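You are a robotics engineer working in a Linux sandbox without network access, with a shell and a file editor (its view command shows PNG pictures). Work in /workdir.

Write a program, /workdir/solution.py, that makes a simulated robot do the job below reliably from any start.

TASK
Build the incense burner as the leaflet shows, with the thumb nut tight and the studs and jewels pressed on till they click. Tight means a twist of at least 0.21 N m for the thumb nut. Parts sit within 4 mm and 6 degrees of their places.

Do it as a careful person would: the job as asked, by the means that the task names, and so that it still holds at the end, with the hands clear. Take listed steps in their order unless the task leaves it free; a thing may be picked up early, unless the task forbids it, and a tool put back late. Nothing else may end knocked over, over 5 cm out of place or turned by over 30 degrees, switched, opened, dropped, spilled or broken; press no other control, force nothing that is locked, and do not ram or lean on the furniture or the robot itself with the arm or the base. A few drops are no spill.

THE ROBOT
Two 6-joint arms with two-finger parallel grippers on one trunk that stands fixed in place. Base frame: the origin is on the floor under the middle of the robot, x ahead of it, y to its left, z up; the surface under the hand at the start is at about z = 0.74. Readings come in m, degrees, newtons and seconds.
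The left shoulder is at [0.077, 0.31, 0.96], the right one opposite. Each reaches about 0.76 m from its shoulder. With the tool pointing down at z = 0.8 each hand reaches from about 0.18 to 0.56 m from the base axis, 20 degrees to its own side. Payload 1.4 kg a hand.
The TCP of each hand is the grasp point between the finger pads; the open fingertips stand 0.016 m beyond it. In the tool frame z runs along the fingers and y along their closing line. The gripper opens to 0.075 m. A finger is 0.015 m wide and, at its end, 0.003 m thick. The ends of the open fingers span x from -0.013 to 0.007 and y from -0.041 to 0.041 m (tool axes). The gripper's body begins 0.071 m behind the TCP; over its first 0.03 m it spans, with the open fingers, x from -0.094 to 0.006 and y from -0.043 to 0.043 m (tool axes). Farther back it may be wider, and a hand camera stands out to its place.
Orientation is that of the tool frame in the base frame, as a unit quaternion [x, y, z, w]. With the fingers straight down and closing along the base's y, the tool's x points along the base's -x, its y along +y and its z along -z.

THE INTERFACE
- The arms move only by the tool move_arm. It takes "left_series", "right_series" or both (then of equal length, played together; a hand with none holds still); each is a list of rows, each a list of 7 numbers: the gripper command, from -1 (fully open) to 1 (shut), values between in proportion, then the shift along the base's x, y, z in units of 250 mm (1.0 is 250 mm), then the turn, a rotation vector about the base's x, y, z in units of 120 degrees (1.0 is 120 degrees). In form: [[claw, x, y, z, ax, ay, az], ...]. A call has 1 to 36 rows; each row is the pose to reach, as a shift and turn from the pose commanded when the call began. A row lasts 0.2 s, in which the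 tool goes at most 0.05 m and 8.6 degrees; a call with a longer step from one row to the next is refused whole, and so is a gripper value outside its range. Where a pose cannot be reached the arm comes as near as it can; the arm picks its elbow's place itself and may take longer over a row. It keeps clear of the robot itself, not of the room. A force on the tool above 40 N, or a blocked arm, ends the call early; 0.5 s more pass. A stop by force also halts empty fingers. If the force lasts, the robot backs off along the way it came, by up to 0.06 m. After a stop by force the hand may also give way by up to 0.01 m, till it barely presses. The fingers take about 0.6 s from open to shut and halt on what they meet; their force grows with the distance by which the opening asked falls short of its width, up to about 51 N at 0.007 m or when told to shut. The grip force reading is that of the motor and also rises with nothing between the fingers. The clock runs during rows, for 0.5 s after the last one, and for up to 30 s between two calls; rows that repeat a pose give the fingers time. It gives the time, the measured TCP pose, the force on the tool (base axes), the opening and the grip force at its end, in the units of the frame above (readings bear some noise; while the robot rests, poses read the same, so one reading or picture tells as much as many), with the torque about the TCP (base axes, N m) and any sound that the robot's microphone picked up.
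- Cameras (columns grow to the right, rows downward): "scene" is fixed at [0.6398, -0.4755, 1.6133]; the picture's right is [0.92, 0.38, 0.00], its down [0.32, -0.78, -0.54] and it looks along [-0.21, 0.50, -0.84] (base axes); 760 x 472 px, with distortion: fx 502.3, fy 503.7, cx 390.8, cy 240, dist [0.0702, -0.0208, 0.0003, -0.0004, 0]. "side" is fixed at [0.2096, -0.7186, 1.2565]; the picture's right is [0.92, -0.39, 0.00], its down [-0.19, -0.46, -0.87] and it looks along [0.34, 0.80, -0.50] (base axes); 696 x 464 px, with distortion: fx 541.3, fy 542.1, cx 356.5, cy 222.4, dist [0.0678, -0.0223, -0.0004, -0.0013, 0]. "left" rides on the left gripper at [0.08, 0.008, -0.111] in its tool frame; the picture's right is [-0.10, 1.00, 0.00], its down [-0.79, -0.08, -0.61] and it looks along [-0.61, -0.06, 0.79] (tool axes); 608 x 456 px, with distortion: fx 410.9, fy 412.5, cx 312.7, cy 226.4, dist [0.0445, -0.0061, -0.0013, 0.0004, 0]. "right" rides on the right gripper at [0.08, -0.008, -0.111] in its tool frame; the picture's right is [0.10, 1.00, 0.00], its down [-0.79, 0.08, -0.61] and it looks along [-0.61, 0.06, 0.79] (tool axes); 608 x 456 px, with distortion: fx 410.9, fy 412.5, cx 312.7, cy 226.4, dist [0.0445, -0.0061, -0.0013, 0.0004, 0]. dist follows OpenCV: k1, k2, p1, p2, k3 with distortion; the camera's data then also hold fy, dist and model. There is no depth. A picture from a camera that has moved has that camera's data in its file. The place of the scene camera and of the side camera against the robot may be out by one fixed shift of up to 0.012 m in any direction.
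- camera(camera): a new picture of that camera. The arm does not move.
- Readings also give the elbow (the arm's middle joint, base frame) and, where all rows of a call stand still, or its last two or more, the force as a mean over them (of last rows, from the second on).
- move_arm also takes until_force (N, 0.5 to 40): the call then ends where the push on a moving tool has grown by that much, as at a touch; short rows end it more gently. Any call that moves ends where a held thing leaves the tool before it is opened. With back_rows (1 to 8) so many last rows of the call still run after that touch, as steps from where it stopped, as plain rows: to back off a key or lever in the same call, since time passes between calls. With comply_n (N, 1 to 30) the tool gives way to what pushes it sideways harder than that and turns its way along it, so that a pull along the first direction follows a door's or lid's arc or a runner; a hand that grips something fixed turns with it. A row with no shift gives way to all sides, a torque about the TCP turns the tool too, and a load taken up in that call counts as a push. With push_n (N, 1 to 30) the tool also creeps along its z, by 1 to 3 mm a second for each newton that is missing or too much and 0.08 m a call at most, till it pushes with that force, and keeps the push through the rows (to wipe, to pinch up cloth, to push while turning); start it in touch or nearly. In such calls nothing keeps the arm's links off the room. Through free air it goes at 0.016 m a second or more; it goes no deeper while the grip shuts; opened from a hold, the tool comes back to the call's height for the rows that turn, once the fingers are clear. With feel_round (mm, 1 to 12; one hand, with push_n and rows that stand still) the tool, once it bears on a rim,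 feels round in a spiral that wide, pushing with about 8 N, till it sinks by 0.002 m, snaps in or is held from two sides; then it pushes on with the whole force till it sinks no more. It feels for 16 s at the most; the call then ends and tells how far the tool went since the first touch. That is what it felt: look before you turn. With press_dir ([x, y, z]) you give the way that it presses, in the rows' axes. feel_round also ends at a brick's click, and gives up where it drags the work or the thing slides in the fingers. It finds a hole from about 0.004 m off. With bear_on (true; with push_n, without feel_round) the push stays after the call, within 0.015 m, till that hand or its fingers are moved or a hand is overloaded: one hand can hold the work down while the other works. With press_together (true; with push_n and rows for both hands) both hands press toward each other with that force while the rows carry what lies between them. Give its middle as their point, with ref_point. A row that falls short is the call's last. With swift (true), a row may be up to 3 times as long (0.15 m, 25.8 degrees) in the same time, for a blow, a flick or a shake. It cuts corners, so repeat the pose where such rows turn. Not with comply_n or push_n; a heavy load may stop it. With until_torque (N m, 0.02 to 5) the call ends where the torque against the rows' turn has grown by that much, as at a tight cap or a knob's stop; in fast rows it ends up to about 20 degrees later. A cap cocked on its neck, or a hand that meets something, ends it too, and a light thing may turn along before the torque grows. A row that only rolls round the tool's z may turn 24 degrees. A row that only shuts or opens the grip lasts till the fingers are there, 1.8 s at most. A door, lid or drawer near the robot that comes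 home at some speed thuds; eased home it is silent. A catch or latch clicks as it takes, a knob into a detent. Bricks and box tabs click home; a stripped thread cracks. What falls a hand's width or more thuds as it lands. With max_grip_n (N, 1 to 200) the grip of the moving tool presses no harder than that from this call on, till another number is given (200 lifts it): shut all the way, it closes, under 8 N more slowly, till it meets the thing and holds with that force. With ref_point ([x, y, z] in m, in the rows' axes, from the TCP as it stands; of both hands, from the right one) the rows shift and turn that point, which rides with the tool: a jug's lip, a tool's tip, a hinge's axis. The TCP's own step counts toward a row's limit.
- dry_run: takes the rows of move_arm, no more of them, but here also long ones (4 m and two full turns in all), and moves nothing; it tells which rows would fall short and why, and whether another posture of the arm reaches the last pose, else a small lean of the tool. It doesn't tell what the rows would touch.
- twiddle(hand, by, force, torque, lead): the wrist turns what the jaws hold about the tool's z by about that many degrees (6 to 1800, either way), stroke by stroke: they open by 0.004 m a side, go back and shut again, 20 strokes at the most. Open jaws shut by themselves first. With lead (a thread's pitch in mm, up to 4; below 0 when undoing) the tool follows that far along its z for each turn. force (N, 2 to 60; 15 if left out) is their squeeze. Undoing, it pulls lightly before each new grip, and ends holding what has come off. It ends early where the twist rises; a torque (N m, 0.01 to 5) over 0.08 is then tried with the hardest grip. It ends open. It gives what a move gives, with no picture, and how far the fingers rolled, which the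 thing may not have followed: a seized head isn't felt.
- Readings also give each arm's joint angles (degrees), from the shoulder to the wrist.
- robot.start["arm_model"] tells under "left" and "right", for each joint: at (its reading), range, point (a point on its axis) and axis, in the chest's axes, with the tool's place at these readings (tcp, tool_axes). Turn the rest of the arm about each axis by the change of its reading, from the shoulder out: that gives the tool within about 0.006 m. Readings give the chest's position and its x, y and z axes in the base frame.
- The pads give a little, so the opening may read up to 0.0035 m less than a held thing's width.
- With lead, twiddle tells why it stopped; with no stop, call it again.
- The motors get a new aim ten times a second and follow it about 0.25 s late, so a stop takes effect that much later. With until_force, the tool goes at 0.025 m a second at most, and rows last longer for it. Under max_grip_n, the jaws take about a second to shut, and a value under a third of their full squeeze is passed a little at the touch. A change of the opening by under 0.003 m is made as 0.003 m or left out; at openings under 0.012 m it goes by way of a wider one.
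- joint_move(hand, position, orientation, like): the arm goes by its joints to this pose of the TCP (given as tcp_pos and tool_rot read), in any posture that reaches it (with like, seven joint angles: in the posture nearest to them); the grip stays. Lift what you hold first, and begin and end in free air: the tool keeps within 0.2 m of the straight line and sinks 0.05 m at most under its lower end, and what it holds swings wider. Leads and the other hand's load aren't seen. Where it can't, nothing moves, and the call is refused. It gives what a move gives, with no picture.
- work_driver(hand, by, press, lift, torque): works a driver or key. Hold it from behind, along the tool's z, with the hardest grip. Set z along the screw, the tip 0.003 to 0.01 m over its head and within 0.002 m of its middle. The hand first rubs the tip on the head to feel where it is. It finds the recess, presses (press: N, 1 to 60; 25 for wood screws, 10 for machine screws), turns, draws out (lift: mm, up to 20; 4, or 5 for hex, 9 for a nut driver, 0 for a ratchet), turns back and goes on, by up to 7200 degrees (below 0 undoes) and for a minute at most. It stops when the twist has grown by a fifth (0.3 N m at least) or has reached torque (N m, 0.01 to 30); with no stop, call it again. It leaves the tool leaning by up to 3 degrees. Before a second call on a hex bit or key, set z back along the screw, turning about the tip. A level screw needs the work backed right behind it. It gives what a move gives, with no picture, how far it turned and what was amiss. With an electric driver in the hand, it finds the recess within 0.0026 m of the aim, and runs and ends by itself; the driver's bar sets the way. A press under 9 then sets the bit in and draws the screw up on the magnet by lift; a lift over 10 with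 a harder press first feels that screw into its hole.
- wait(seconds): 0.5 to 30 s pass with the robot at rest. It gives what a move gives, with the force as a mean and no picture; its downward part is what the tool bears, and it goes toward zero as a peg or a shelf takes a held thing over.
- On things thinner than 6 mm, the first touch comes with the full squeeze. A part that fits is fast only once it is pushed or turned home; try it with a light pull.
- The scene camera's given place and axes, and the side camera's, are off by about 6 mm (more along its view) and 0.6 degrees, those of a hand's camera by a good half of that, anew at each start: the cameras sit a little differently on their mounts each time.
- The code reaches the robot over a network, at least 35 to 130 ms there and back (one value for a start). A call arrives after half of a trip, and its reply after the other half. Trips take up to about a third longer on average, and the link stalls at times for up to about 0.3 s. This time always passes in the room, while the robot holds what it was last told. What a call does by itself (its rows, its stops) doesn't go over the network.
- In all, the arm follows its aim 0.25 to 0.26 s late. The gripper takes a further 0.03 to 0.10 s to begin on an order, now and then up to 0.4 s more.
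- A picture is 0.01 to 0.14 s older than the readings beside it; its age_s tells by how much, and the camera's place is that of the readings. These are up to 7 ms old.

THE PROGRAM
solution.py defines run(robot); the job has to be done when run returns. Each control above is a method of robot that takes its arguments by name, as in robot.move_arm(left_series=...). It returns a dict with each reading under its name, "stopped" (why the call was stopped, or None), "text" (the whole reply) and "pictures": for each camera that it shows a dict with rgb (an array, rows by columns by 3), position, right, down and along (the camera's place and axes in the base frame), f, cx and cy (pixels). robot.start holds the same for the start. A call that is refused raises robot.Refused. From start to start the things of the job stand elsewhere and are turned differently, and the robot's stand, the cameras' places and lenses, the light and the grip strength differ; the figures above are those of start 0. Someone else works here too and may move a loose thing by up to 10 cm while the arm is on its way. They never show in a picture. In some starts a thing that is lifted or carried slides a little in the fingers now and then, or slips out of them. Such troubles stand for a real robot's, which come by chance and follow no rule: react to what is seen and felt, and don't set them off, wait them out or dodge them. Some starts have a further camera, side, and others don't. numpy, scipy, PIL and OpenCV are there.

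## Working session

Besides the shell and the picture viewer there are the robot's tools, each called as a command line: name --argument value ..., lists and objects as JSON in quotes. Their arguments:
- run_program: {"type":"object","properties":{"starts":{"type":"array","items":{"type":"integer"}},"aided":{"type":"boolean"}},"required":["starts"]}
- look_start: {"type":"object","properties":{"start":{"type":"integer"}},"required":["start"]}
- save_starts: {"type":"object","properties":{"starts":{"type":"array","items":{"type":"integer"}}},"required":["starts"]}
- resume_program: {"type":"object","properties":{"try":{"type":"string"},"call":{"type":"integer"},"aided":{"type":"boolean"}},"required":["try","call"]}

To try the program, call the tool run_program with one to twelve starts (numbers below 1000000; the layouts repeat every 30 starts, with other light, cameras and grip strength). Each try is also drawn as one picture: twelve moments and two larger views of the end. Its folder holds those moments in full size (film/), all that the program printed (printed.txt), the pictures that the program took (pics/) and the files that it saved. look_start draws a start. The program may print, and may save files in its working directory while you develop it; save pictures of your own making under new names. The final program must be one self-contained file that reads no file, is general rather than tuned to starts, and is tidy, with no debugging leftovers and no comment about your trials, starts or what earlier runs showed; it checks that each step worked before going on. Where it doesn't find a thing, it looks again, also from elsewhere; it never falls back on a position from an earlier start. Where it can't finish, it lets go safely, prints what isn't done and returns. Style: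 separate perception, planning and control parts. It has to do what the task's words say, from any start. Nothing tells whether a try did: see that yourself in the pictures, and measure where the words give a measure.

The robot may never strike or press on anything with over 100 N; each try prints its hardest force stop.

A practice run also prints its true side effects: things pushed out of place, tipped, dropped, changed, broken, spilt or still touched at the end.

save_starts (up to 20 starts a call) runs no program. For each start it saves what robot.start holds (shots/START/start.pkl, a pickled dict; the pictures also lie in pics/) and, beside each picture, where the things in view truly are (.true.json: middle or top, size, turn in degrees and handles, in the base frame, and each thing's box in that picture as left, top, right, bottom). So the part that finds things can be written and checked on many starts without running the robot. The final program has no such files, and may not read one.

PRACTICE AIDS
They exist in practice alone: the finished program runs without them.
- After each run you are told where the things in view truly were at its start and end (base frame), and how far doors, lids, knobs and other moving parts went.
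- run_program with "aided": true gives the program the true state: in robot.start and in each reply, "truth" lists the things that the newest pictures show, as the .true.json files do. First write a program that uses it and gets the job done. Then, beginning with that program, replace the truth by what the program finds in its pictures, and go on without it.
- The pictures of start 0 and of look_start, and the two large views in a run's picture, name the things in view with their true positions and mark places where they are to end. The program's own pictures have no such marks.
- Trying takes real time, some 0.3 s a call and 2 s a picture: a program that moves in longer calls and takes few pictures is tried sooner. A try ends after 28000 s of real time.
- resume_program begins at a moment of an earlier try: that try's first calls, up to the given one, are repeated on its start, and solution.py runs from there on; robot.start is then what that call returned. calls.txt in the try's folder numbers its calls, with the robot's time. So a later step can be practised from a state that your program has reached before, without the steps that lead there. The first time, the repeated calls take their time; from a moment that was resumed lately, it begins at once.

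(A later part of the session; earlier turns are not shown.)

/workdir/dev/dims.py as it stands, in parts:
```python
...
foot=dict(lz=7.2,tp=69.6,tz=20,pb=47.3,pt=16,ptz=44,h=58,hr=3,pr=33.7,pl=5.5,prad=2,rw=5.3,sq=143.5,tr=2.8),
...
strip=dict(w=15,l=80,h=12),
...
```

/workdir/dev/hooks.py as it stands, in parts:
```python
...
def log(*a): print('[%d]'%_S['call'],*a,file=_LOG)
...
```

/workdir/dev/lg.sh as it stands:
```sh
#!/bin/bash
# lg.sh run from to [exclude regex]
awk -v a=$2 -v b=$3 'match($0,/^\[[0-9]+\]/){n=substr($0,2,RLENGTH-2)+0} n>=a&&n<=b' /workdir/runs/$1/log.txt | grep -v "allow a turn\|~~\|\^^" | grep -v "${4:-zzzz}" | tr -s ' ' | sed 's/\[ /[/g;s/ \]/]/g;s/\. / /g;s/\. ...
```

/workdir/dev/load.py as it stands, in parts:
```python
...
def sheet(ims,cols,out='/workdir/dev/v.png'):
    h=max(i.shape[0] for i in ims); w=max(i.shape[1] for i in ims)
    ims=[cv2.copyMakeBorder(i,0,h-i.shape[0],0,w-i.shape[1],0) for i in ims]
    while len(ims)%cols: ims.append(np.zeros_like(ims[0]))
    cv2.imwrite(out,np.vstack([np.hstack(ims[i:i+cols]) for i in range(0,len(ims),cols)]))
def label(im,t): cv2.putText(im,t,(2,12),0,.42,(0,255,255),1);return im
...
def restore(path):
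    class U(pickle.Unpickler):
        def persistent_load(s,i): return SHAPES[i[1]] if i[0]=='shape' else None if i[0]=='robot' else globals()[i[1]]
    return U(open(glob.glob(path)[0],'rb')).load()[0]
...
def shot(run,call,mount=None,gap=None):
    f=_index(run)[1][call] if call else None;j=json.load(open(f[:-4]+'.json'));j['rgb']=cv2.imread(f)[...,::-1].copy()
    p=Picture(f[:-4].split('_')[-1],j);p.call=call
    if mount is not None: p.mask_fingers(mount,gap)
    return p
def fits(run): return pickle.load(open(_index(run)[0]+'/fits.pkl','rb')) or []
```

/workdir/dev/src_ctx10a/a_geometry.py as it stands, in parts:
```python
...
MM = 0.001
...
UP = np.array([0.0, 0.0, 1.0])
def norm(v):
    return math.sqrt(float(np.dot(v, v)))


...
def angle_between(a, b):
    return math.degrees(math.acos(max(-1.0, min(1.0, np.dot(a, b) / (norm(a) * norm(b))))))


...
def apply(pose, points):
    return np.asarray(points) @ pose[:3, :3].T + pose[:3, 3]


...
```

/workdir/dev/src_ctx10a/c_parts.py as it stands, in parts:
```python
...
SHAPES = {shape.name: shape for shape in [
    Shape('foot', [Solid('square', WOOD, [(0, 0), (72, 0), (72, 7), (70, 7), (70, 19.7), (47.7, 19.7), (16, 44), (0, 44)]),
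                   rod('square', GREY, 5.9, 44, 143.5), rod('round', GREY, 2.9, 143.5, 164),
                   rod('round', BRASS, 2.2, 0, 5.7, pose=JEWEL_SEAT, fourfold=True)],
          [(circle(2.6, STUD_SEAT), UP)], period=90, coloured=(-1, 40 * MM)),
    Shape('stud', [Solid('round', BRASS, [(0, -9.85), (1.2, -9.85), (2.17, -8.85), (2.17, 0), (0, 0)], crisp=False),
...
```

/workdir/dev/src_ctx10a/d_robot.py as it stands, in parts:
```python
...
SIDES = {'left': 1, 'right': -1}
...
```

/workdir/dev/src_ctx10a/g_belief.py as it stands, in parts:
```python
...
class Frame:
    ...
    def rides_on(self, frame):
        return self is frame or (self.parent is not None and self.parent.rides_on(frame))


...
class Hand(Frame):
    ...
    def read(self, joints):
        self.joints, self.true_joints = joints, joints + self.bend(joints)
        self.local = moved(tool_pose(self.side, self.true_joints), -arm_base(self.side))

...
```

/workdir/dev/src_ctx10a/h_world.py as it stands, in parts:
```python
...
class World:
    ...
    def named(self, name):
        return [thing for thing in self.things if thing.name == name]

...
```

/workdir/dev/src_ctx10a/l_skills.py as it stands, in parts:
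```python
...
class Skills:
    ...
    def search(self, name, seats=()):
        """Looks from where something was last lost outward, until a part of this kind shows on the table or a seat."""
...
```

```bash
cd /workdir && cat src/k_arms.py
```

```text
# =============================================================================
# Control: the arms
# =============================================================================


class Setback(Exception):
    """Something did not go as planned; the step can be tried again."""


def eased(count):
    u = np.arange(1, count + 1) / count
    return 0.3 * u + 0.7 * u * u * (3 - 2 * u)


class Arms:
    """Turns true poses into rows for the robot, and books its readings and pictures in the world."""

    ROW_SHIFT, ROW_TURN, ROWS = 0.045, math.radians(8), 18

    def __init__(self, robot, world):
        self.robot, self.world = robot, world
        self.read = {}
        self._book(robot.start)
        self.aim, self.commanded = dict(self.read), dict(self.read)
        self.push = {side: np.zeros(3) for side in SIDES}
        self.gap_asked = {side: hand.gap for side, hand in world.hands.items()}

    def _listen(self, reply):
        for line in re.findall(r'heard.*', reply.get('text', '')):
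            for sound in re.findall(r'snap|click|pop', line):
                self.world.hear(sound)
        return reply

    def _book(self, reply):
        self.reply = self._listen(reply)
        for side in SIDES:
            self.read[side] = pose_from_reading(reply[f'{side}_tcp_pos'], reply[f'{side}_tool_rot'])
            joints = solve_joints(side, self.read[side], -20)
            if joints is None:
                joints = joints_from_reading(side, reply[f'{side}_joint angles'])
            self.world.read_arm(side, joints, reply[f'{side}_finger_gap'])

    def _row_share(self, a, b):
        step = twist_between(a, b)
        return max(norm(step[:3]) / self.ROW_SHIFT, norm(step[3:]) / self.ROW_TURN)

    def _spaced(self, pose_at, least=1):
        """Poses along a path given over 0..1, near enough to each other for rows."""
        count = least
        while True:
            poses = [pose_at(u) for u in eased(count)]
            share = max(map(self._row_share, [pose_at(0.0)] + poses, poses))
            if share <= 1:
                return poses
            count = math.ceil(count * share)

    def _toward(self, side, aim, least=1):
        start = self.aim[side]
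        twist = twist_between(start, aim)
        return self._spaced(lambda u: twisted(start, u * twist), least)

    def _stages(self, side, aims, pushes):
        """Yields a command for each row, with the aim and the push that it serves."""
        last = self.commanded[side]
        for aim, push in zip(aims, pushes):
            joints = solve_joints(side, aim, -20) if push.any() else None
            command = aim if joints is None else tool_pose(side, leaning(side, joints, push))
            for share in np.linspace(0, 1, 2 + int(self._row_share(last, command) - 0.01))[1:]:
                yield twisted(last, share * twist_between(last, command)), aim, push
            last = command

    def send(self, side, aims, pushes=None, **options):
        claw = float(np.clip(1 - 2 * self.gap_asked[side] / FULL_GAP, -1, 1))
        stages = list(self._stages(side, aims, pushes or [self.push[side]] * len(aims)))
        for first in range(0, len(stages), self.ROWS):
            chunk = stages[first:first + self.ROWS]
            commands = [self.commanded[side]] + [stage[0] for stage in chunk]
            rows = [[claw] + (twist_between(commands[0], pose) / spread(250, 120)).tolist() for pose in commands[1:]]
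            try:
                self._book(self.robot.move_arm(**{f'{side}_series': rows}, **options))
            except self.robot.Refused as refusal:
                raise Setback(f'a move was refused ({refusal})') from refusal
            self.commanded[side], self.aim[side], self.push[side] = chunk[-1]
            if self.reply['stopped']:
                self._start_afresh(side)
                raise Setback(f'the {side} arm was stopped ({self.reply["stopped"]})')
            for row, short in re.findall(r'row (\d+):.*?short by ([\d.]+) m', self.reply['text'])[-1:]:
                before, missed = commands[int(row) - 1:int(row) + 1]
                back = twist_between(missed, before)
                self.commanded[side] = twisted(missed, back * min(1.0, float(short) / (norm(back[:3]) + 1e-6)))
                _, self.aim[side], self.push[side] = chunk[int(row) - 1]
                raise Setback(f'the {side} arm falls short of its aim')

    def _start_afresh(self, side):
        self.aim[side] = self.commanded[side] = self.read[side]
        self.push[side] = np.zeros(3)

    def glide(self, side, aim, rows=1):
        aims = self._toward(side, aim, rows)
        self.send(side, aims + aims[-1:])

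    def bear(self, side, force, aim=None):
        """Eases the push of the pads on what they touch up or down to a force."""
        twist = twist_between(self.aim[side], self.aim[side] if aim is None else aim)
        shares = (0.2, 0.4, 0.6, 0.8, 1, 1, 1)
        self.send(side, [twisted(self.aim[side], u * twist) for u in shares],
                  [self.push[side] * (1 - u) + force * u for u in shares])

    def follow(self, side, route):
        """Goes through free air, by way of the postures of a route."""
        if self._row_share(self.commanded[side], self.read[side]) > 0.25:
            self._start_afresh(side)
        start, aims = self.world.hands[side].joints, []
        for a, b in zip([start] + route, route):
            aims += self._spaced(lambda u: tool_pose(side, a + (b - a) * u), 2)
        self.send(side, aims + aims[-1:])
        if self._row_share(self.commanded[side], self.read[side]) > 1.2:
            self._start_afresh(side)
            raise Setback(f'the {side} arm has not arrived')

    def relax(self, side):
        """Takes the strain off whatever the hand touches."""
        self.glide(side, self.read[side], 2)

    def joints_for(self, side, pose):
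        joints = self.world.hands[side].joints_for(pose, -2)
        if joints is None:
            raise Setback(f'a pose is out of the {side} arm\'s reach')
        return joints

    def aim_for(self, side, pose, gain=1.0):
        """The present aim, moved by what the tool is off a pose."""
        return twisted(self.aim[side], gain * twist_between(self.read[side], tool_pose(side, self.joints_for(side, pose))))

    def nudge(self, side, pose, gain=1.0):
        aim = self.aim_for(side, pose, gain)
        self.glide(side, aim, 1 + int(norm(aim[:3, 3] - self.aim[side][:3, 3]) / 0.012))

    def settle(self, side, pose, axis, sideways, lengthways, tries=8):
        """Nudges until the tool rests near enough to a pose, across and along an axis, or is blocked."""
        needed = self.aim_for(side, pose)
        for attempt in range(tries):
            error = twist_between(self.world.hands[side].pose, pose)
            along = error[:3] @ axis
            if abs(along) < lengthways and norm(error[:3] - along * axis) < sideways and norm(error[3:]) < 0.02:
                break
            if attempt and norm(self.aim[side][:3, 3] - needed[:3, 3]) > 12 * MM:
                break
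            self.nudge(side, pose, 0.75 if attempt else 1.0)

    def turn(self, side, axis, angle, **options):
        """Turns the tool about the z axis of a pose, as far as the arm allows, with the push that it has."""
        hand, postures = self.world.hands[side], []
        for each in np.linspace(0, angle, 2 + int(abs(angle) / 7)):
            joints = hand.joints_for(axis @ turn_z(each) @ inverse(axis) @ hand.pose, 3)
            if joints is None and postures:
                break
            postures.append(hand.joints if joints is None else joints)
        lead = twist_between(tool_pose(side, postures[0]), self.aim[side])
        self.send(side, [twisted(tool_pose(side, joints), lead) for joints in postures[1:] + postures[-1:]], **options)

    def set_gap(self, side, gap, **options):
        self.gap_asked[side] = gap
        self.send(side, [self.aim[side]] * 2, **options)

    def picture(self, name, data=None):
        picture = Picture(name, data or self._listen(self.robot.camera(camera=name))['pictures'][name])
        if name in SIDES:
            known = self.world.cameras.get(name)
            mount = known.local if known else inverse(self.read[name]) @ picture.nominal
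            picture.mask_fingers(mount, self.world.hands[name].gap)
        return picture
```

```bash
cd /workdir && python dev/v.py 4 036s201:727_washer,734_nut,738_nut,740_nut,745_nut,749_nut,754_nut,761_nut,778_nut,780_nut,780_foot,778_foot && N=40 W=170 dev/lg.sh 036_start201 781 795 'fit '
```

```text
[781] ## move nut left cost 7.0 tilt 0 [530 16 747] to [371 52 892]
[786] nudge l [-2.7 -2.6 26.5] -> [-0.6 -2 0.2 -0.3 0 0.1] F [5.5, -5.1, -0.4]
[788] nudge l [-0.3 -3.6 1.6] -> [-0.6 0.1 -1.9 0.3 0.1 -0.2] F [-1.5, 0.4, 0.4]
[789] nudge l [-0.6 0.1 8.1] -> [-2 -0.1 -1.9 0.2 0.2 0] F [5.5, -3.3, -1.0]
[790] nudge l [-2 -0.1 -1.9] -> [0.5 1 1.6 -0 -0.1 0] F [-7.8, 4.0, 0.8]
[791] nudge l [0.5 1 1.6] -> [1.5 -0.3 2.5 -0.2 -0.3 -0.1] F [4.6, -3.3, -1.3]
[792] nudge l [1.5 -0.3 2.5] -> [-0.8 0 -1.3 0 0.1 -0.1] F [1.5, -1.3, 0.0]
[793] nudge l [-0.8 0 -1.3] -> [0.1 0.6 0 0.2 0.1 -0.1] F [6.2, -4.1, -2.0]
[794] gap l 0.0 -> 26.1 59.3
[795] ## SETBACK a pose is out of the left arm's reach
[795] ## SETBACK a pose is out of the left arm's reach
[795] ## SETBACK a pose is out of the left arm's reach
[795] ## SETBACK a pose is out of the left arm's reach
[795] ## SETBACK a pose is out of the left arm's reach
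[795] ## SETBACK a pose is out of the left arm's reach
[795] ## SETBACK a pose is out of the left arm's reach
[795] ## SETBACK a pose is out of the left arm's reach
[795] ## SETBACK a pose is out of the left arm's reach
[795] ## SETBACK a pose is out of the left arm's reach
[795] ## SETBACK a pose is out of the left arm's reach
[795] ## SETBACK a pose is out of the left arm's reach
[795] ## SETBACK a pose is out of the left arm's reach
[795] ## SETBACK a pose is out of the left arm's reach
[795] ## SETBACK a pose is out of the left arm's reach
[795] ## SETBACK a pose is out of the left arm's reach
[795] ## GAVE UP
[795] ## SETBACK a pose is out of the left arm's reach
[795] ## SETBACK a pose is out of the left arm's reach
[795] ## SETBACK a pose is out of the left arm's reach
[795] ## SETBACK a pose is out of the left arm's reach
[795] ## SETBACK a pose is out of the left arm's reach
[795] cpu 128
```

View /workdir/dev/v.png

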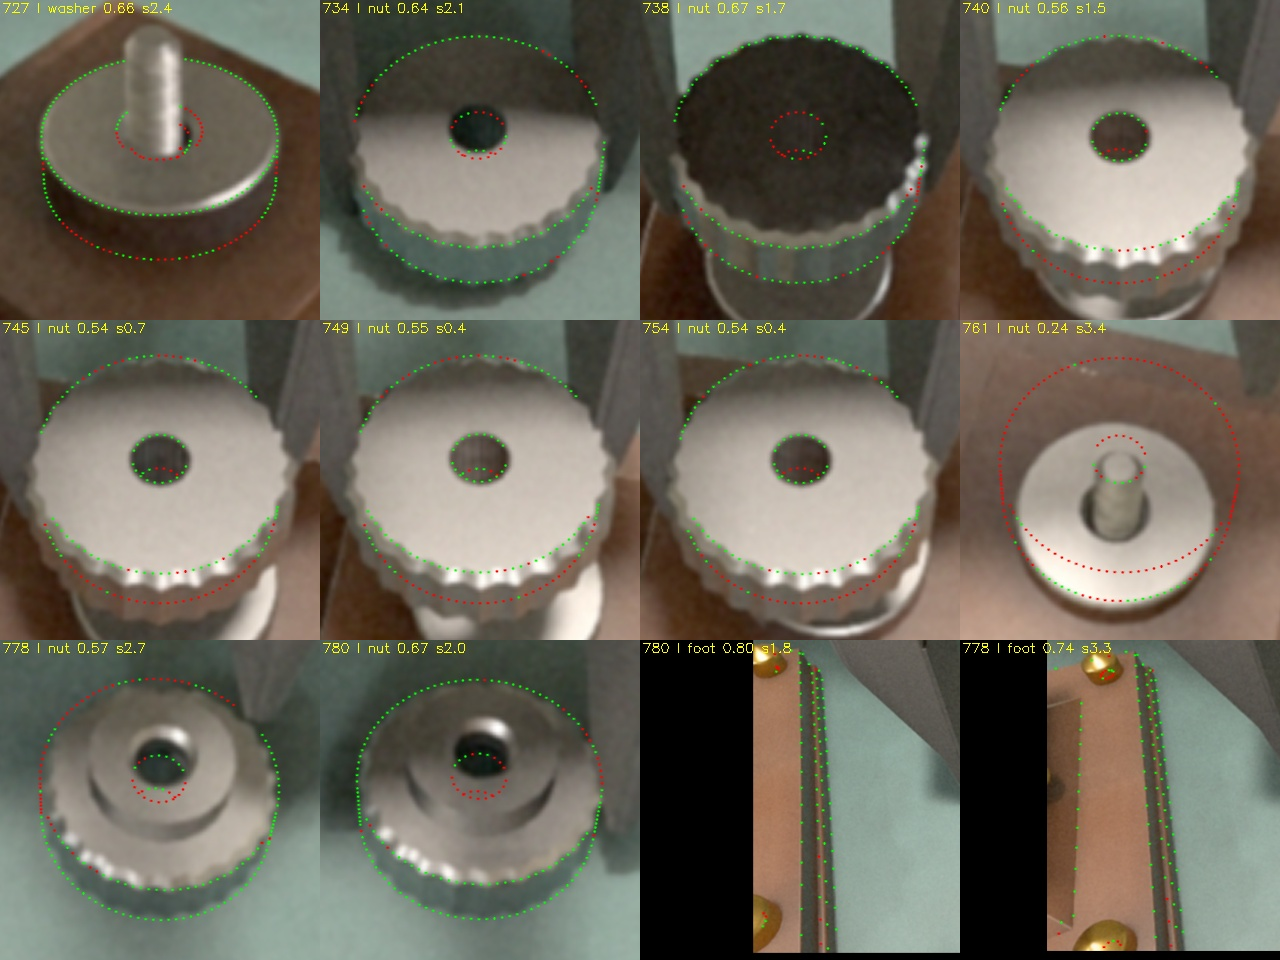

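```bash
cd /workdir && cat > dev/t28.py <<'E'
exec(open('/workdir/dev/load.py').read())
run='036_start201';ims=[]
F=fits(run)
for c in (734,736,738,740,745,754):
    p=shot(run,c);f=[x for x in F if x[0]==c and x[2]=='nut'][0]
    print(c,(f[3][:3,3]/MM).round(1),(f[7][:3,3]/MM).round(1))
    im=cv2.resize(np.clip(p.rgb[130:300,230:400,::-1],0,255).astype(np.uint8),None,fx=2.5,fy=2.5,interpolation=cv2.INTER_CUBIC)[::-1,::-1].copy()
    for y in range(0,425,50): cv2.line(im,(0,y),(15,y),(0,255,255),1)
    ims.append(label(im,str(c)))
sheet(ims,3)
E
python dev/t28.py
```

```text
734 [ -1.7 -18.5 153. ] [ -1.4 -18.5 154.5]
736 [ -1.9 -18.6 152.7] [ -1.6 -18.8 154.2]
738 [ -1.7 -18.5 151.8] [ -1.8 -18.8 153.3]
740 [ -2.1 -20.9 153.6] [ -1.7 -18.8 153.2]
745 [ -2.1 -21.  155.3] [ -1.9 -21.2 155.3]
754 [ -2.  -20.9 155.2] [ -2.  -21.  155.3]
```

View /workdir/dev/v.png

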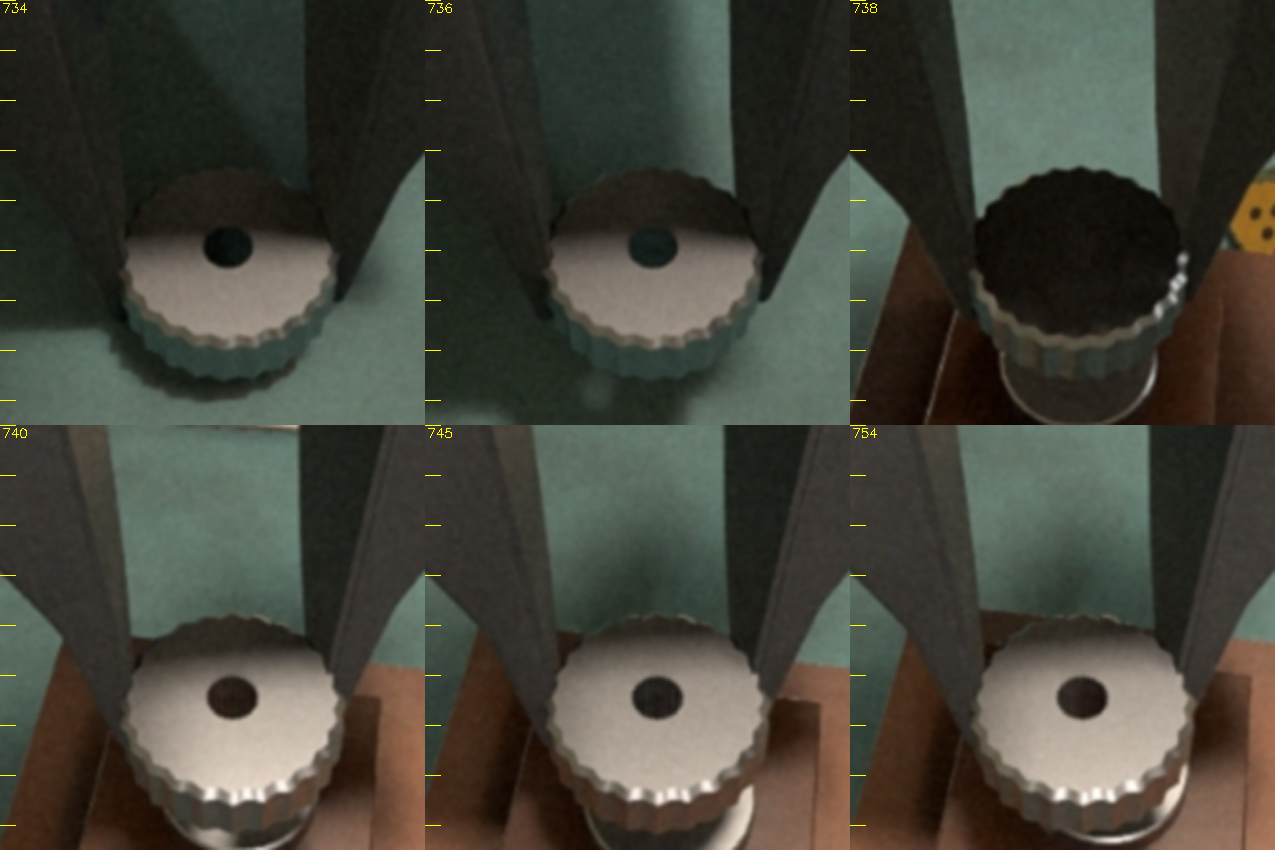

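```bash
cd /workdir && cat > dev/t29.py <<'E'
exec(open('/workdir/dev/load.py').read())
np.set_printoptions(precision=1)
# slide events: change of a held thing's believed place in the tool frame between consecutive looks, and where the belief ended
for f in sorted(sum((glob.glob('runs/%s_*/fits.pkl'%r) for r in sys.argv[1:]),[])):
    F=pickle.load(open(f,'rb')) or [];seq=[]
    F=[x for x in F if x[8] and x[1] in SIDES]
    for i in range(1,len(F)-1):
        a,b=F[i],F[i+1]
        if a[2]!=b[2] or a[1]!=b[1] or b[0]-a[0]>8: continue
        P=lambda x:apply(x[5]@x[7],SHAPES[x[2]].centre)/MM
        d=P(b)-P(a)
        if norm(d)>3 and F[i-1][2]==a[2] and a[0]-F[i-1][0]<6:
            j=i+1
            while j+1<len(F) and F[j+1][2]==a[2] and F[j+1][1]==a[1] and F[j+1][0]-F[j][0]<9 and j<i+5: j+=1
            print(f[5:17],a[0],a[2],d,'end',P(F[j])-P(a))
E
python dev/t29.py 033 034 035 036 | head -70
cat > dev/t30.py <<'E'
import glob,re,numpy as np,sys
np.set_printoptions(precision=1,suppress=True,linewidth=200)
arr=lambda l:np.array(re.search(r'\[([^\]]*)\]',l[l.index(']')+1:]).group(1).split(),float)
for name in ('nut','stud'):
    H=[]
    for f in sorted(sum((glob.glob('runs/%s_*/log.txt'%r) for r in sys.argv[1:]),[])):
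        st=0
        for l in open(f):
            if '## fit' in l: st=int('fit '+name in l)
            elif st==1 and 'lean' in l: st=2
            elif st==2 and 'look %s AT'%name in l:
                a=arr(l);st=0;H.append(a[2])
                if abs(a[2])>3.5 or np.hypot(*a[:2])>8: print(name,f[5:17],l.strip()[:110])
    print(name,len(H),np.percentile(H,[0,5,25,50,75,95,100]))
E
python dev/t30.py 033 034 035 036
```

```text
033_start158 108 stud [ -8.6   1.3 -21.6] end [-14.5   0.8 -32. ]
033_start158 110 stud [-6.2 -0.5 -9.7] end [ -5.9  -0.4 -10.4]
033_start158 164 stud [-10.    1.4 -21.1] end [-17.5  -0.6 -28.9]
033_start158 166 stud [-7.2 -2.  -9.1] end [-7.6 -1.9 -7.8]
033_start158 244 stud [-11.4   1.1 -21. ] end [-16.9  -0.6 -32.8]
033_start158 246 stud [-5.8 -1.8 -9.2] end [ -5.2  -1.6 -11.9]
033_start158 1056 lid [ 2.6 -0.4 -3.9] end [ 2.6 -0.4 -3.9]
033_start159 91 stud [-12.6  -0.2 -18.3] end [-20.9  -0.4 -27.3]
033_start159 93 stud [-7.9 -0.3 -9.6] end [-8.4 -0.2 -8.9]
033_start159 143 stud [-11.   -0.4 -20.4] end [-18.7  -0.2 -28.9]
033_start159 145 stud [-7.1  0.3 -9.3] end [-7.7  0.2 -8.5]
033_start159 208 stud [ -6.    3.2 -22.9] end [-14.    1.9 -32.6]
033_start159 210 stud [ -7.3  -1.  -10.3] end [-8.  -1.3 -9.8]
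033_start159 260 stud [ -7.1   3.1 -25.1] end [-11.3   1.7 -37. ]
033_start159 262 stud [ -5.   -1.3 -10.6] end [ -4.2  -1.4 -11.9]
033_start159 926 body [ 2.3 -0.2  2. ] end [ 2.3 -0.2  2. ]
033_start170 126 stud [-13.    2.1 -21.8] end [-21.1   1.5 -28.6]
033_start170 128 stud [-7.9 -0.7 -6.4] end [-8.1 -0.6 -6.7]
033_start170 198 stud [ -9.7  -0.4 -20.5] end [-12.1  -2.  -32. ]
033_start170 200 stud [ -1.6  -1.5 -11.4] end [ -2.4  -1.6 -11.4]
033_start170 260 stud [ -9.4  -1.4 -23.1] end [-20.8   0.3 -28.6]
033_start170 262 stud [-10.6   1.7  -6.1] end [-11.5   1.7  -5.6]
033_start170 317 stud [-10.7   1.1 -21.2] end [-16.5   0.4 -31.1]
033_start170 319 stud [ -5.2  -0.7 -10.2] end [-5.9 -0.7 -9.8]
033_start174 113 stud [ -8.5   1.9 -21.1] end [-18.2   0.6 -30.4]
033_start174 115 stud [-9.2 -1.3 -9.6] end [-9.6 -1.3 -9.3]
033_start174 177 stud [-10.1  -0.7 -19.7] end [-17.9  -0.3 -27.2]
033_start174 179 stud [-7.6  0.3 -7.9] end [-7.8  0.4 -7.4]
033_start174 235 stud [ -8.7  -3.9 -19.4] end [-17.7  -1.2 -28.3]
033_start174 237 stud [-8.8  2.6 -9.7] end [-9.3  2.7 -8.8]
033_start174 358 stud [ -0.2   2.2 -26.8] end [ -3.2   0.8 -33.3]
033_start174 360 stud [-3.  -1.2 -7.8] end [-3.  -1.3 -6.5]
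033_start175 147 stud [-11.3  -0.7 -19.4] end [-19.2   0.2 -26.5]
033_start175 149 stud [-7.4  1.  -8. ] end [-7.8  1.  -7.2]
033_start175 200 stud [-10.6   0.1 -21. ] end [-16.6  -1.2 -29.5]
033_start175 202 stud [ -5.4  -1.2 -10.4] end [-6.1 -1.3 -8.6]
033_start175 258 stud [-12.5  -4.3 -22.4] end [-14.6  -5.  -31.6]
033_start175 260 stud [ -1.4  -0.6 -10.3] end [-2.  -0.7 -9.2]
033_start175 317 stud [ -8.7  -0.8 -25.5] end [-17.9  -1.  -31.3]
033_start175 319 stud [-9.   0.  -7.4] end [-9.6 -0.2 -5.6]
033_start176 102 stud [3.8 0.2 1.3] end [3.8 0.2 1.3]
033_start176 108 stud [-12.7  -0.3 -23.3] end [-18.6   1.7 -31.7]
033_start176 110 stud [-6.   1.8 -7.6] end [-5.9  2.  -8.4]
033_start176 162 stud [-12.7  -4.1 -21. ] end [-19.   -3.5 -29.7]
033_start176 164 stud [-6.3  0.8 -8.6] end [-6.3  0.6 -8.7]
033_start176 220 stud [-10.    0.7 -19.1] end [-13.9  -0.1 -28.3]
033_start176 222 stud [ -3.5  -0.9 -10.6] end [-3.8 -0.8 -9.3]
033_start176 276 stud [ -8.8  -5.8 -23.4] end [ -9.8  -5.7 -35. ]
033_start176 278 stud [ -0.9   0.1 -10.9] end [ -0.9   0.1 -11.6]
033_start177 108 stud [-12.   -1.1 -18.2] end [-19.9  -0.5 -28.2]
033_start177 110 stud [ -6.9   0.8 -10.2] end [ -7.9   0.6 -10. ]
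033_start177 162 stud [-11.7  -4.3 -20.9] end [-20.   -1.9 -30.2]
033_start177 164 stud [-8.3  2.5 -7.6] end [-8.2  2.4 -9.3]
033_start177 232 stud [-10.4  -2.7 -19.2] end [-16.   -1.3 -28. ]
033_start177 234 stud [-5.1  1.4 -9.2] end [-5.6  1.4 -8.8]
033_start177 295 stud [ -8.8  -0.1 -21. ] end [-12.2  -1.1 -35.1]
033_start177 297 stud [ -3.5  -1.  -11.7] end [ -3.1  -1.  -14.1]
033_start177 311 stud [ 1.4  0.2 -2.9] end [ 1.7  0.2 -2.8]
033_start178 131 stud [-10.4  -3.7 -20.4] end [-18.8  -0.9 -28.6]
033_start178 133 stud [-7.7  2.8 -9.8] end [-8.4  2.8 -8.2]
033_start178 206 stud [ -8.5   4.1 -21.6] end [-17.    1.8 -29.8]
033_start178 208 stud [-8.1 -2.1 -8.7] end [-8.5 -2.3 -8.2]
033_start178 262 stud [-10.5   3.7 -20.4] end [-21.4   1.2 -26. ]
033_start178 264 stud [-10.5  -2.4  -7.1] end [-11.1  -2.4  -5.6]
033_start178 315 stud [ -9.8  -1.7 -25.9] end [-18.2  -0.5 -31.8]
033_start178 317 stud [-7.9  1.1 -6.9] end [-8.4  1.1 -6. ]
033_start179 154 stud [ -9.5   0.8 -20.8] end [-14.8   0.2 -32.2]
033_start179 156 stud [ -5.3  -0.6 -10.6] end [ -5.3  -0.6 -11.5]
033_start179 211 stud [ -7.2   2.7 -21.8] end [-13.8   1.9 -32.3]
033_start179 213 stud [-7.3 -0.9 -9.2] end [ -6.6  -0.8 -10.5]
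nut 036_start201 [745]     look nut AT [ 1.1 -5.3 -7.  -0.  -0.4 -0. ] F [-0.7, -0.7, 0.5]
nut 40 [-7.  -0.1  0.5  0.7  1.2  1.6  2.3]
stud 033_start170 [143]     look stud AT [ 3.3 -8.3  1.1 -0.2 -1.  -0. ] F [-1.8, -0.3, 3.1]
stud 034_start183 [292]     look stud AT [ 3.1 -7.5  0.7 -0.4 -0.8  0. ] F [-0.3, 0.1, 4.5]
stud 034_start185 [185]     look stud AT [  4.2 -15.4   3.4  -8.3  -5.8   0. ] F [-1.7, -0.9, 8.5]
stud 034_start185 [307]     look stud AT [ -5.7  -9.8 -15.1  11.6  -2.9  -0. ] F [-0.6, 0.4, 0.5]
stud 034_start185 [399]     look stud AT [ 3.5 -7.4 -8.7 -0.6 -0.7  0. ] F [-0.8, 1.1, -0.1]
stud 034_start185 [673]     look stud AT [ -1.1 -17.3  -5.4  -6.9  -0.8  -0. ] F [-0.1, -1.9, 5.9]
stud 034_start186 [294]     look stud AT [-1.9 -8.1  0.5 -0.8  0.4  0. ] F [0.9, 0.4, 3.4]
stud 034_start190 [127]     look stud AT [ 4.7 -6.5  1.2 -0.2 -1.2  0. ] F [0.7, 0.4, 4.4]
stud 035_start194 [298]     look stud AT [-1.6 -8.6  0.2 -0.8  0.3  0. ] F [0.4, -0.3, 3.3]
stud 036_start208 [256]     look stud AT [-2.1 -8.1  0.8 -0.4  0.5  0. ] F [-0.3, -1.1, 2.7]
stud 036_start211 [130]     look stud AT [ 2.3 -7.9  0.4 -0.2 -0.6  0. ] F [0.5, 0.4, 2.5]
stud 173 [-15.1  -1.1  -0.2   0.2   0.5   0.9   3.4]Traceback (most recent call last):
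  File "/workdir/dev/t29.py", line 15, in <module>
    print(f[5:17],a[0],a[2],d,'end',P(F[j])-P(a))
    ~~~~~^^^^^^^^^^^^^^^^^^^^^^^^^^^^^^^^^^^^^^^^
BrokenPipeError: [Errno 32] Broken pipe
```

```bash
cd /workdir && sed -i "s/if norm(d)>3 and/if norm(d)>3 and not(a[2]=='stud' and d[2]<-5) and/" dev/t29.py && python dev/t29.py 031 032 033 034 035 036 | head -70
```

```text
033_start158 1056 lid [ 2.6 -0.4 -3.9] end [ 2.6 -0.4 -3.9]
033_start159 926 body [ 2.3 -0.2  2. ] end [ 2.3 -0.2  2. ]
033_start176 102 stud [3.8 0.2 1.3] end [3.8 0.2 1.3]
033_start177 311 stud [ 1.4  0.2 -2.9] end [ 1.7  0.2 -2.8]
034_start185 307 stud [-2.4 -0.3  3.2] end [-2.4 -0.3  3.2]
034_start185 1502 body [1.4 0.2 3.2] end [1.4 0.2 3.2]
034_start191 1087 body [0.9 0.1 3.1] end [1.  0.1 3. ]
035_start181 553 bead [ 1.6 -0.2  4.3] end [ 2.1 -0.2  3.5]
035_start187 622 capital [ 1.1 -0.   5.8] end [ 1.  -0.   5.9]
036_start201 740 nut [ 0.8 -0.2  3.1] end [ 0.7 -0.3  3. ]
036_start202 946 body [ 2.1 -0.   4. ] end [ 2.1 -0.   4. ]
036_start203 67 foot [2.2 0.2 2.6] end [2.2 0.2 2.5]
036_start203 426 foot [1.6 0.3 5.6] end [1.6 0.3 5.6]
036_start206 892 body [2.1 0.1 3.1] end [2.1 0.1 3.1]
036_start207 704 capital [ 1.5 -0.   3.6] end [ 1.5 -0.1  3.6]
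036_start209 115 foot [-1.1  0.   4.7] end [-1.1  0.   4.6]
036_start210 269 stud [-1.8  0.3  4.3] end [-1.8  0.3  4.3]
036_start210 851 body [0.9 0.7 3. ] end [0.8 0.6 3.2]
```

```bash
cd /workdir && grep '##' runs/036_start202/log.txt | awk -F'[][]' '$2>900' | cut -c1-130 | grep -v "## fit\|## move"; cat > dev/t31.py <<'E'
exec(open('/workdir/dev/load.py').read())
for f in sorted(glob.glob('runs/%s/cp/*'%sys.argv[1])):
    if int(os.path.basename(f)[:4])<int(sys.argv[2]): continue
    w=restore(f)[0].world;F=w.foot.pose
    print(os.path.basename(f)[:12],'foot',(F[:2,3]/MM).round(1),'tilt %.1f'%angle_between(F[:3,2],UP),*['%s %s'%(n,((w.named(n)[0].pose-F)[:3,3]/MM).round(1)) for n in('capital','nut','body','liner') if w.named(n) and w.named(n)[0].rides_on(w.foot)])
E
python dev/t31.py 036_start202 700
```

```text
[914] ## TIGHT [-0.9  0.5  0.6 -0.1 -0.1 -0. ]
[914] ## refit Squaring capital [ 0.8 -0.  -0.5  0.3  0.1 -6.1]
[914] ## square left -6.1
[935] ## SQUARED 0.3
[946] ## lay body right [497. -29. 827.] lie 0
[1055] ## SETBACK the body does not find its way in
[1056] ## lay body right [ 375. -425.  828.] lie 0
[1109] ## DONE body [ 0.4  0.2  0.2 -0.1 -0.6  1. ]  cpu 126
[1133] ## DONE liner [ 0.6  0.2 -0.1  0.1  0.1  0.4]  cpu 128
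[1133] ## refit Lifting liner [ 0.3  0.1 -0.1  0.1  0.1  0.4]
[1152] ## DONE liner [-0.4  0.3  0.2  0.1 -0.2 -0.1]  cpu 130
[1152] ## refit Lifting liner [-0.2  0.4  0.2  0.1 -0.2 -0.1]
[1171] ## DONE liner [ 0.7  1.   0.3  0.1 -0.2  0.6]  cpu 131
[1171] ## refit Lifting liner [ 0.7  1.   0.3  0.1 -0.2  0.6]
[1188] ## DONE liner [-0.7  1.   0.3  0.1 -0.2 -0.1]  cpu 133
[1188] ## refit Lifting liner [-0.7  1.   0.3  0.1 -0.2 -0.1]
[1205] ## DONE liner [ 0.4  1.2  0.1  0.2  0.  -0. ]  cpu 134
[1229] ## DONE grate [-0.6  0.2  0.   0.5 -0.7 -0. ]  cpu 136
[1229] ## refit Lifting grate [-1.   0.   0.   0.5 -0.7 -0. ]
[1246] ## DONE grate [-0.7 -0.3  0.  -0.3 -0.9  0. ]  cpu 138
[1274] ## DONE lid [ 2.5  0.6  0.7  0.2 -0.1  0.7]  cpu 141
[1274] ## refit Lifting lid [ 2.7 -0.5  0.7  0.2 -0.1  0.7]
[1307] ## SETBACK the lid does not get to the middle of its seat
[1308] ## lay lid left [416. 279. 791.] lie 0
[1337] ## DONE lid [ 0.3 -1.9  0.6 -0.3 -0.1 -0.2]  cpu 147
[1337] ## refit Lifting lid [ 0.5 -2.2  0.6 -0.3 -0.1 -0.2]
[1370] ## SETBACK the lid does not get to the middle of its seat
[1371] ## lay lid left [416. 279. 792.] lie 0
[1408] ## SETBACK the lid does not get to the middle of its seat
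[1409] ## lay lid left [394. 396. 791.] lie 0
[1429] ## SETBACK the left arm was stopped (stopped in row 5 (left hand): the held thing left the tool; the commanded pose is now 
[1431] ## search lid
[1463] ## SETBACK the lid does not get to the middle of its seat
[1464] ## lay lid left [459. 244. 791.] lie 0
[1501] ## DONE lid [ 1.6  0.3  0.7 -0.3  0.4 -0. ]  cpu 162
[1501] ## refit Lifting lid [ 1.4  1.4  0.7 -0.3  0.4 -0. ]
[1523] ## DONE lid [ 1.4 -0.4  0.6 -0.6  0.1  0. ]  cpu 164
[1523] ## ALL DONE
0708_nut_t98 foot [370.8  37.8] tilt 0.1 capital [ -0.2   0.9 119.5]
0746_screw_t foot [370.4  38. ] tilt 0.1 capital [ -0.1   0.2 119.2] nut [ -0.1   0.  156.6]
0914_rework_ foot [371.   37.6] tilt 0.1 capital [  0.1   0.9 119.2] nut [ -0.4  -0.7 152.3]
0935_body_t1 foot [369.7  39.5] tilt 0.1 capital [  0.3  -0.  119. ] nut [ -0.4  -0.7 152.2]
0955_body_t1 foot [369.3  39.4] tilt 0.1 capital [  0.3  -0.  119. ] nut [ -0.4  -0.7 152.2]
1056_body_t1 foot [377.2  54.1] tilt 0.1 capital [  0.2   0.  119. ] nut [ -0.3  -0.7 152.2]
1109_liner_t foot [367.4  39.2] tilt 0.2 capital [  6.4   0.6 119. ] nut [ -0.1  -1.  152.2] body [  6.9   0.7 129.2]
1133_rework_ foot [365.5  38.7] tilt 0.2 capital [  5.8   0.6 119. ] nut [ -0.1  -1.  152.2] body [  6.2   0.7 129.2] liner [  3.4   0.6 185.5]
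1142_liner_t foot [365.   39.5] tilt 0.2 capital [  5.7   0.8 119. ] nut [ -0.1  -1.1 152.2] body [  6.    0.9 129.3]
1152_rework_ foot [364.6  39.4] tilt 0.2 capital [  5.6   0.8 119. ] nut [ -0.1  -1.  152.2] body [  6.5   1.2 129.2] liner [  3.    1.  185.8]
1159_liner_t foot [364.7  39.4] tilt 0.2 capital [  5.6   0.8 119. ] nut [ -0.1  -1.  152.2] body [  6.5   1.2 129.2]
1171_rework_ foot [364.6  39.3] tilt 0.2 capital [  5.6   0.8 119. ] nut [ -0.1  -1.  152.2] body [  6.6   1.3 129.2] liner [  4.    1.6 185.7]
1179_liner_t foot [364.5  39.2] tilt 0.2 capital [  5.6   0.8 119. ] nut [ -0.1  -1.  152.2] body [  6.6   1.2 129.2]
1188_rework_ foot [364.3  39.2] tilt 0.2 capital [  5.5   0.8 119. ] nut [ -0.1  -1.  152.2] body [  6.6   1.2 129.1] liner [  2.7   1.6 185.6]
1196_liner_t foot [364.2  39.2] tilt 0.2 capital [  5.5   0.8 119. ] nut [ -0.1  -1.  152.2] body [  6.6   1.2 129.1]
1205_grate_t foot [364.2  39.3] tilt 0.2 capital [  5.5   0.8 119. ] nut [ -0.1  -1.  152.2] body [  6.6   1.2 129.1] liner [  3.7   1.8 185.5]
1229_rework_ foot [364.   39.1] tilt 0.1 capital [  5.5   0.9 119. ] nut [ -0.2  -0.9 152.2] body [  5.6   1.2 129.4] liner [  2.8   1.4 185.8]
1237_grate_t foot [363.4  39.1] tilt 0.1 capital [  5.4   0.9 119. ] nut [ -0.2  -0.9 152.2] body [  5.5   1.2 129.4] liner [  2.6   1.4 185.8]
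1246_lid_t17 foot [363.6  39. ] tilt 0.1 capital [  5.3   0.8 119. ] nut [ -0.4  -0.9 152.2] body [  5.6   1.  129.5] liner [  2.2   1.3 185.8]
1274_rework_ foot [363.9  38.6] tilt 0.1 capital [  5.4   0.7 119. ] nut [ -0.3  -0.9 152.2] body [  5.7   0.8 129.6] liner [  2.5  -1.  185.6]
1283_lid_t18 foot [363.6  38.4] tilt 0.1 capital [  5.4   0.6 119. ] nut [ -0.3  -0.9 152.2] body [  5.6   0.7 129.6] liner [  2.5  -1.  185.6]
1308_lid_t18 foot [364.1  38.2] tilt 0.1 capital [  5.5   0.6 119. ] nut [ -0.3  -0.9 152.2] body [  5.8   0.7 129.5] liner [  2.3  -2.4 185.8]
1337_rework_ foot [365.3  39.4] tilt 0.1 capital [  4.9   0.2 119. ] nut [ -0.3  -0.8 152.2] body [  5.2   0.2 129.5] liner [  2.5  -2.9 185.7]
1344_lid_t18 foot [365.2  39.5] tilt 0.1 capital [  5.    0.2 119. ] nut [ -0.3  -0.8 152.2] body [  5.2   0.2 129.5] liner [  2.6  -2.9 185.7]
1371_lid_t18 foot [365.6  39.2] tilt 0.1 capital [  5.    0.1 119. ] nut [ -0.3  -0.8 152.2] body [  5.3   0.1 129.5] liner [  2.5  -2.8 185.7]
1409_lid_t19 foot [365.9  39.4] tilt 0.1 capital [  4.9   0.2 119. ] nut [ -0.3  -0.7 152.2] body [  5.2   0.2 129.4] liner [  2.5  -2.8 185.7]
1431_lid_t19 foot [366.5  41. ] tilt 0.2 capital [  4.5   0.  119. ] nut [ -0.2  -0.4 152.2] body [  4.6  -0.  129.4] liner [  1.9  -3.  185.6]
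1433_lid_t19 foot [366.5  41. ] tilt 0.2 capital [  4.5   0.  119. ] nut [ -0.2  -0.4 152.2] body [  4.6  -0.  129.4] liner [  2.   -3.  185.6]
1464_lid_t20 foot [366.6  41. ] tilt 0.2 capital [  4.4   0.  119. ] nut [ -0.2  -0.4 152.2] body [  4.6  -0.1 129.4] liner [  2.   -1.2 185.6]
1501_rework_ foot [367.9  41.5] tilt 0.2 capital [  3.8  -0.1 119. ] nut [ -0.1  -0.4 152.2] body [  3.9  -0.2 129.4] liner [  1.6   1.  185.7]
1509_lid_t20 foot [367.9  41.5] tilt 0.2 capital [  3.8  -0.  119. ] nut [ -0.1  -0.4 152.2] body [  3.8  -0.2 129.4] liner [  1.5   1.  185.7]
1524_end_t20 foot [367.6  41.9] tilt 0.2 capital [  3.7  -0.  119. ] nut [ -0.1  -0.4 152.2] body [  3.7  -0.1 129.4] liner [  0.7   1.8 185.7]
```

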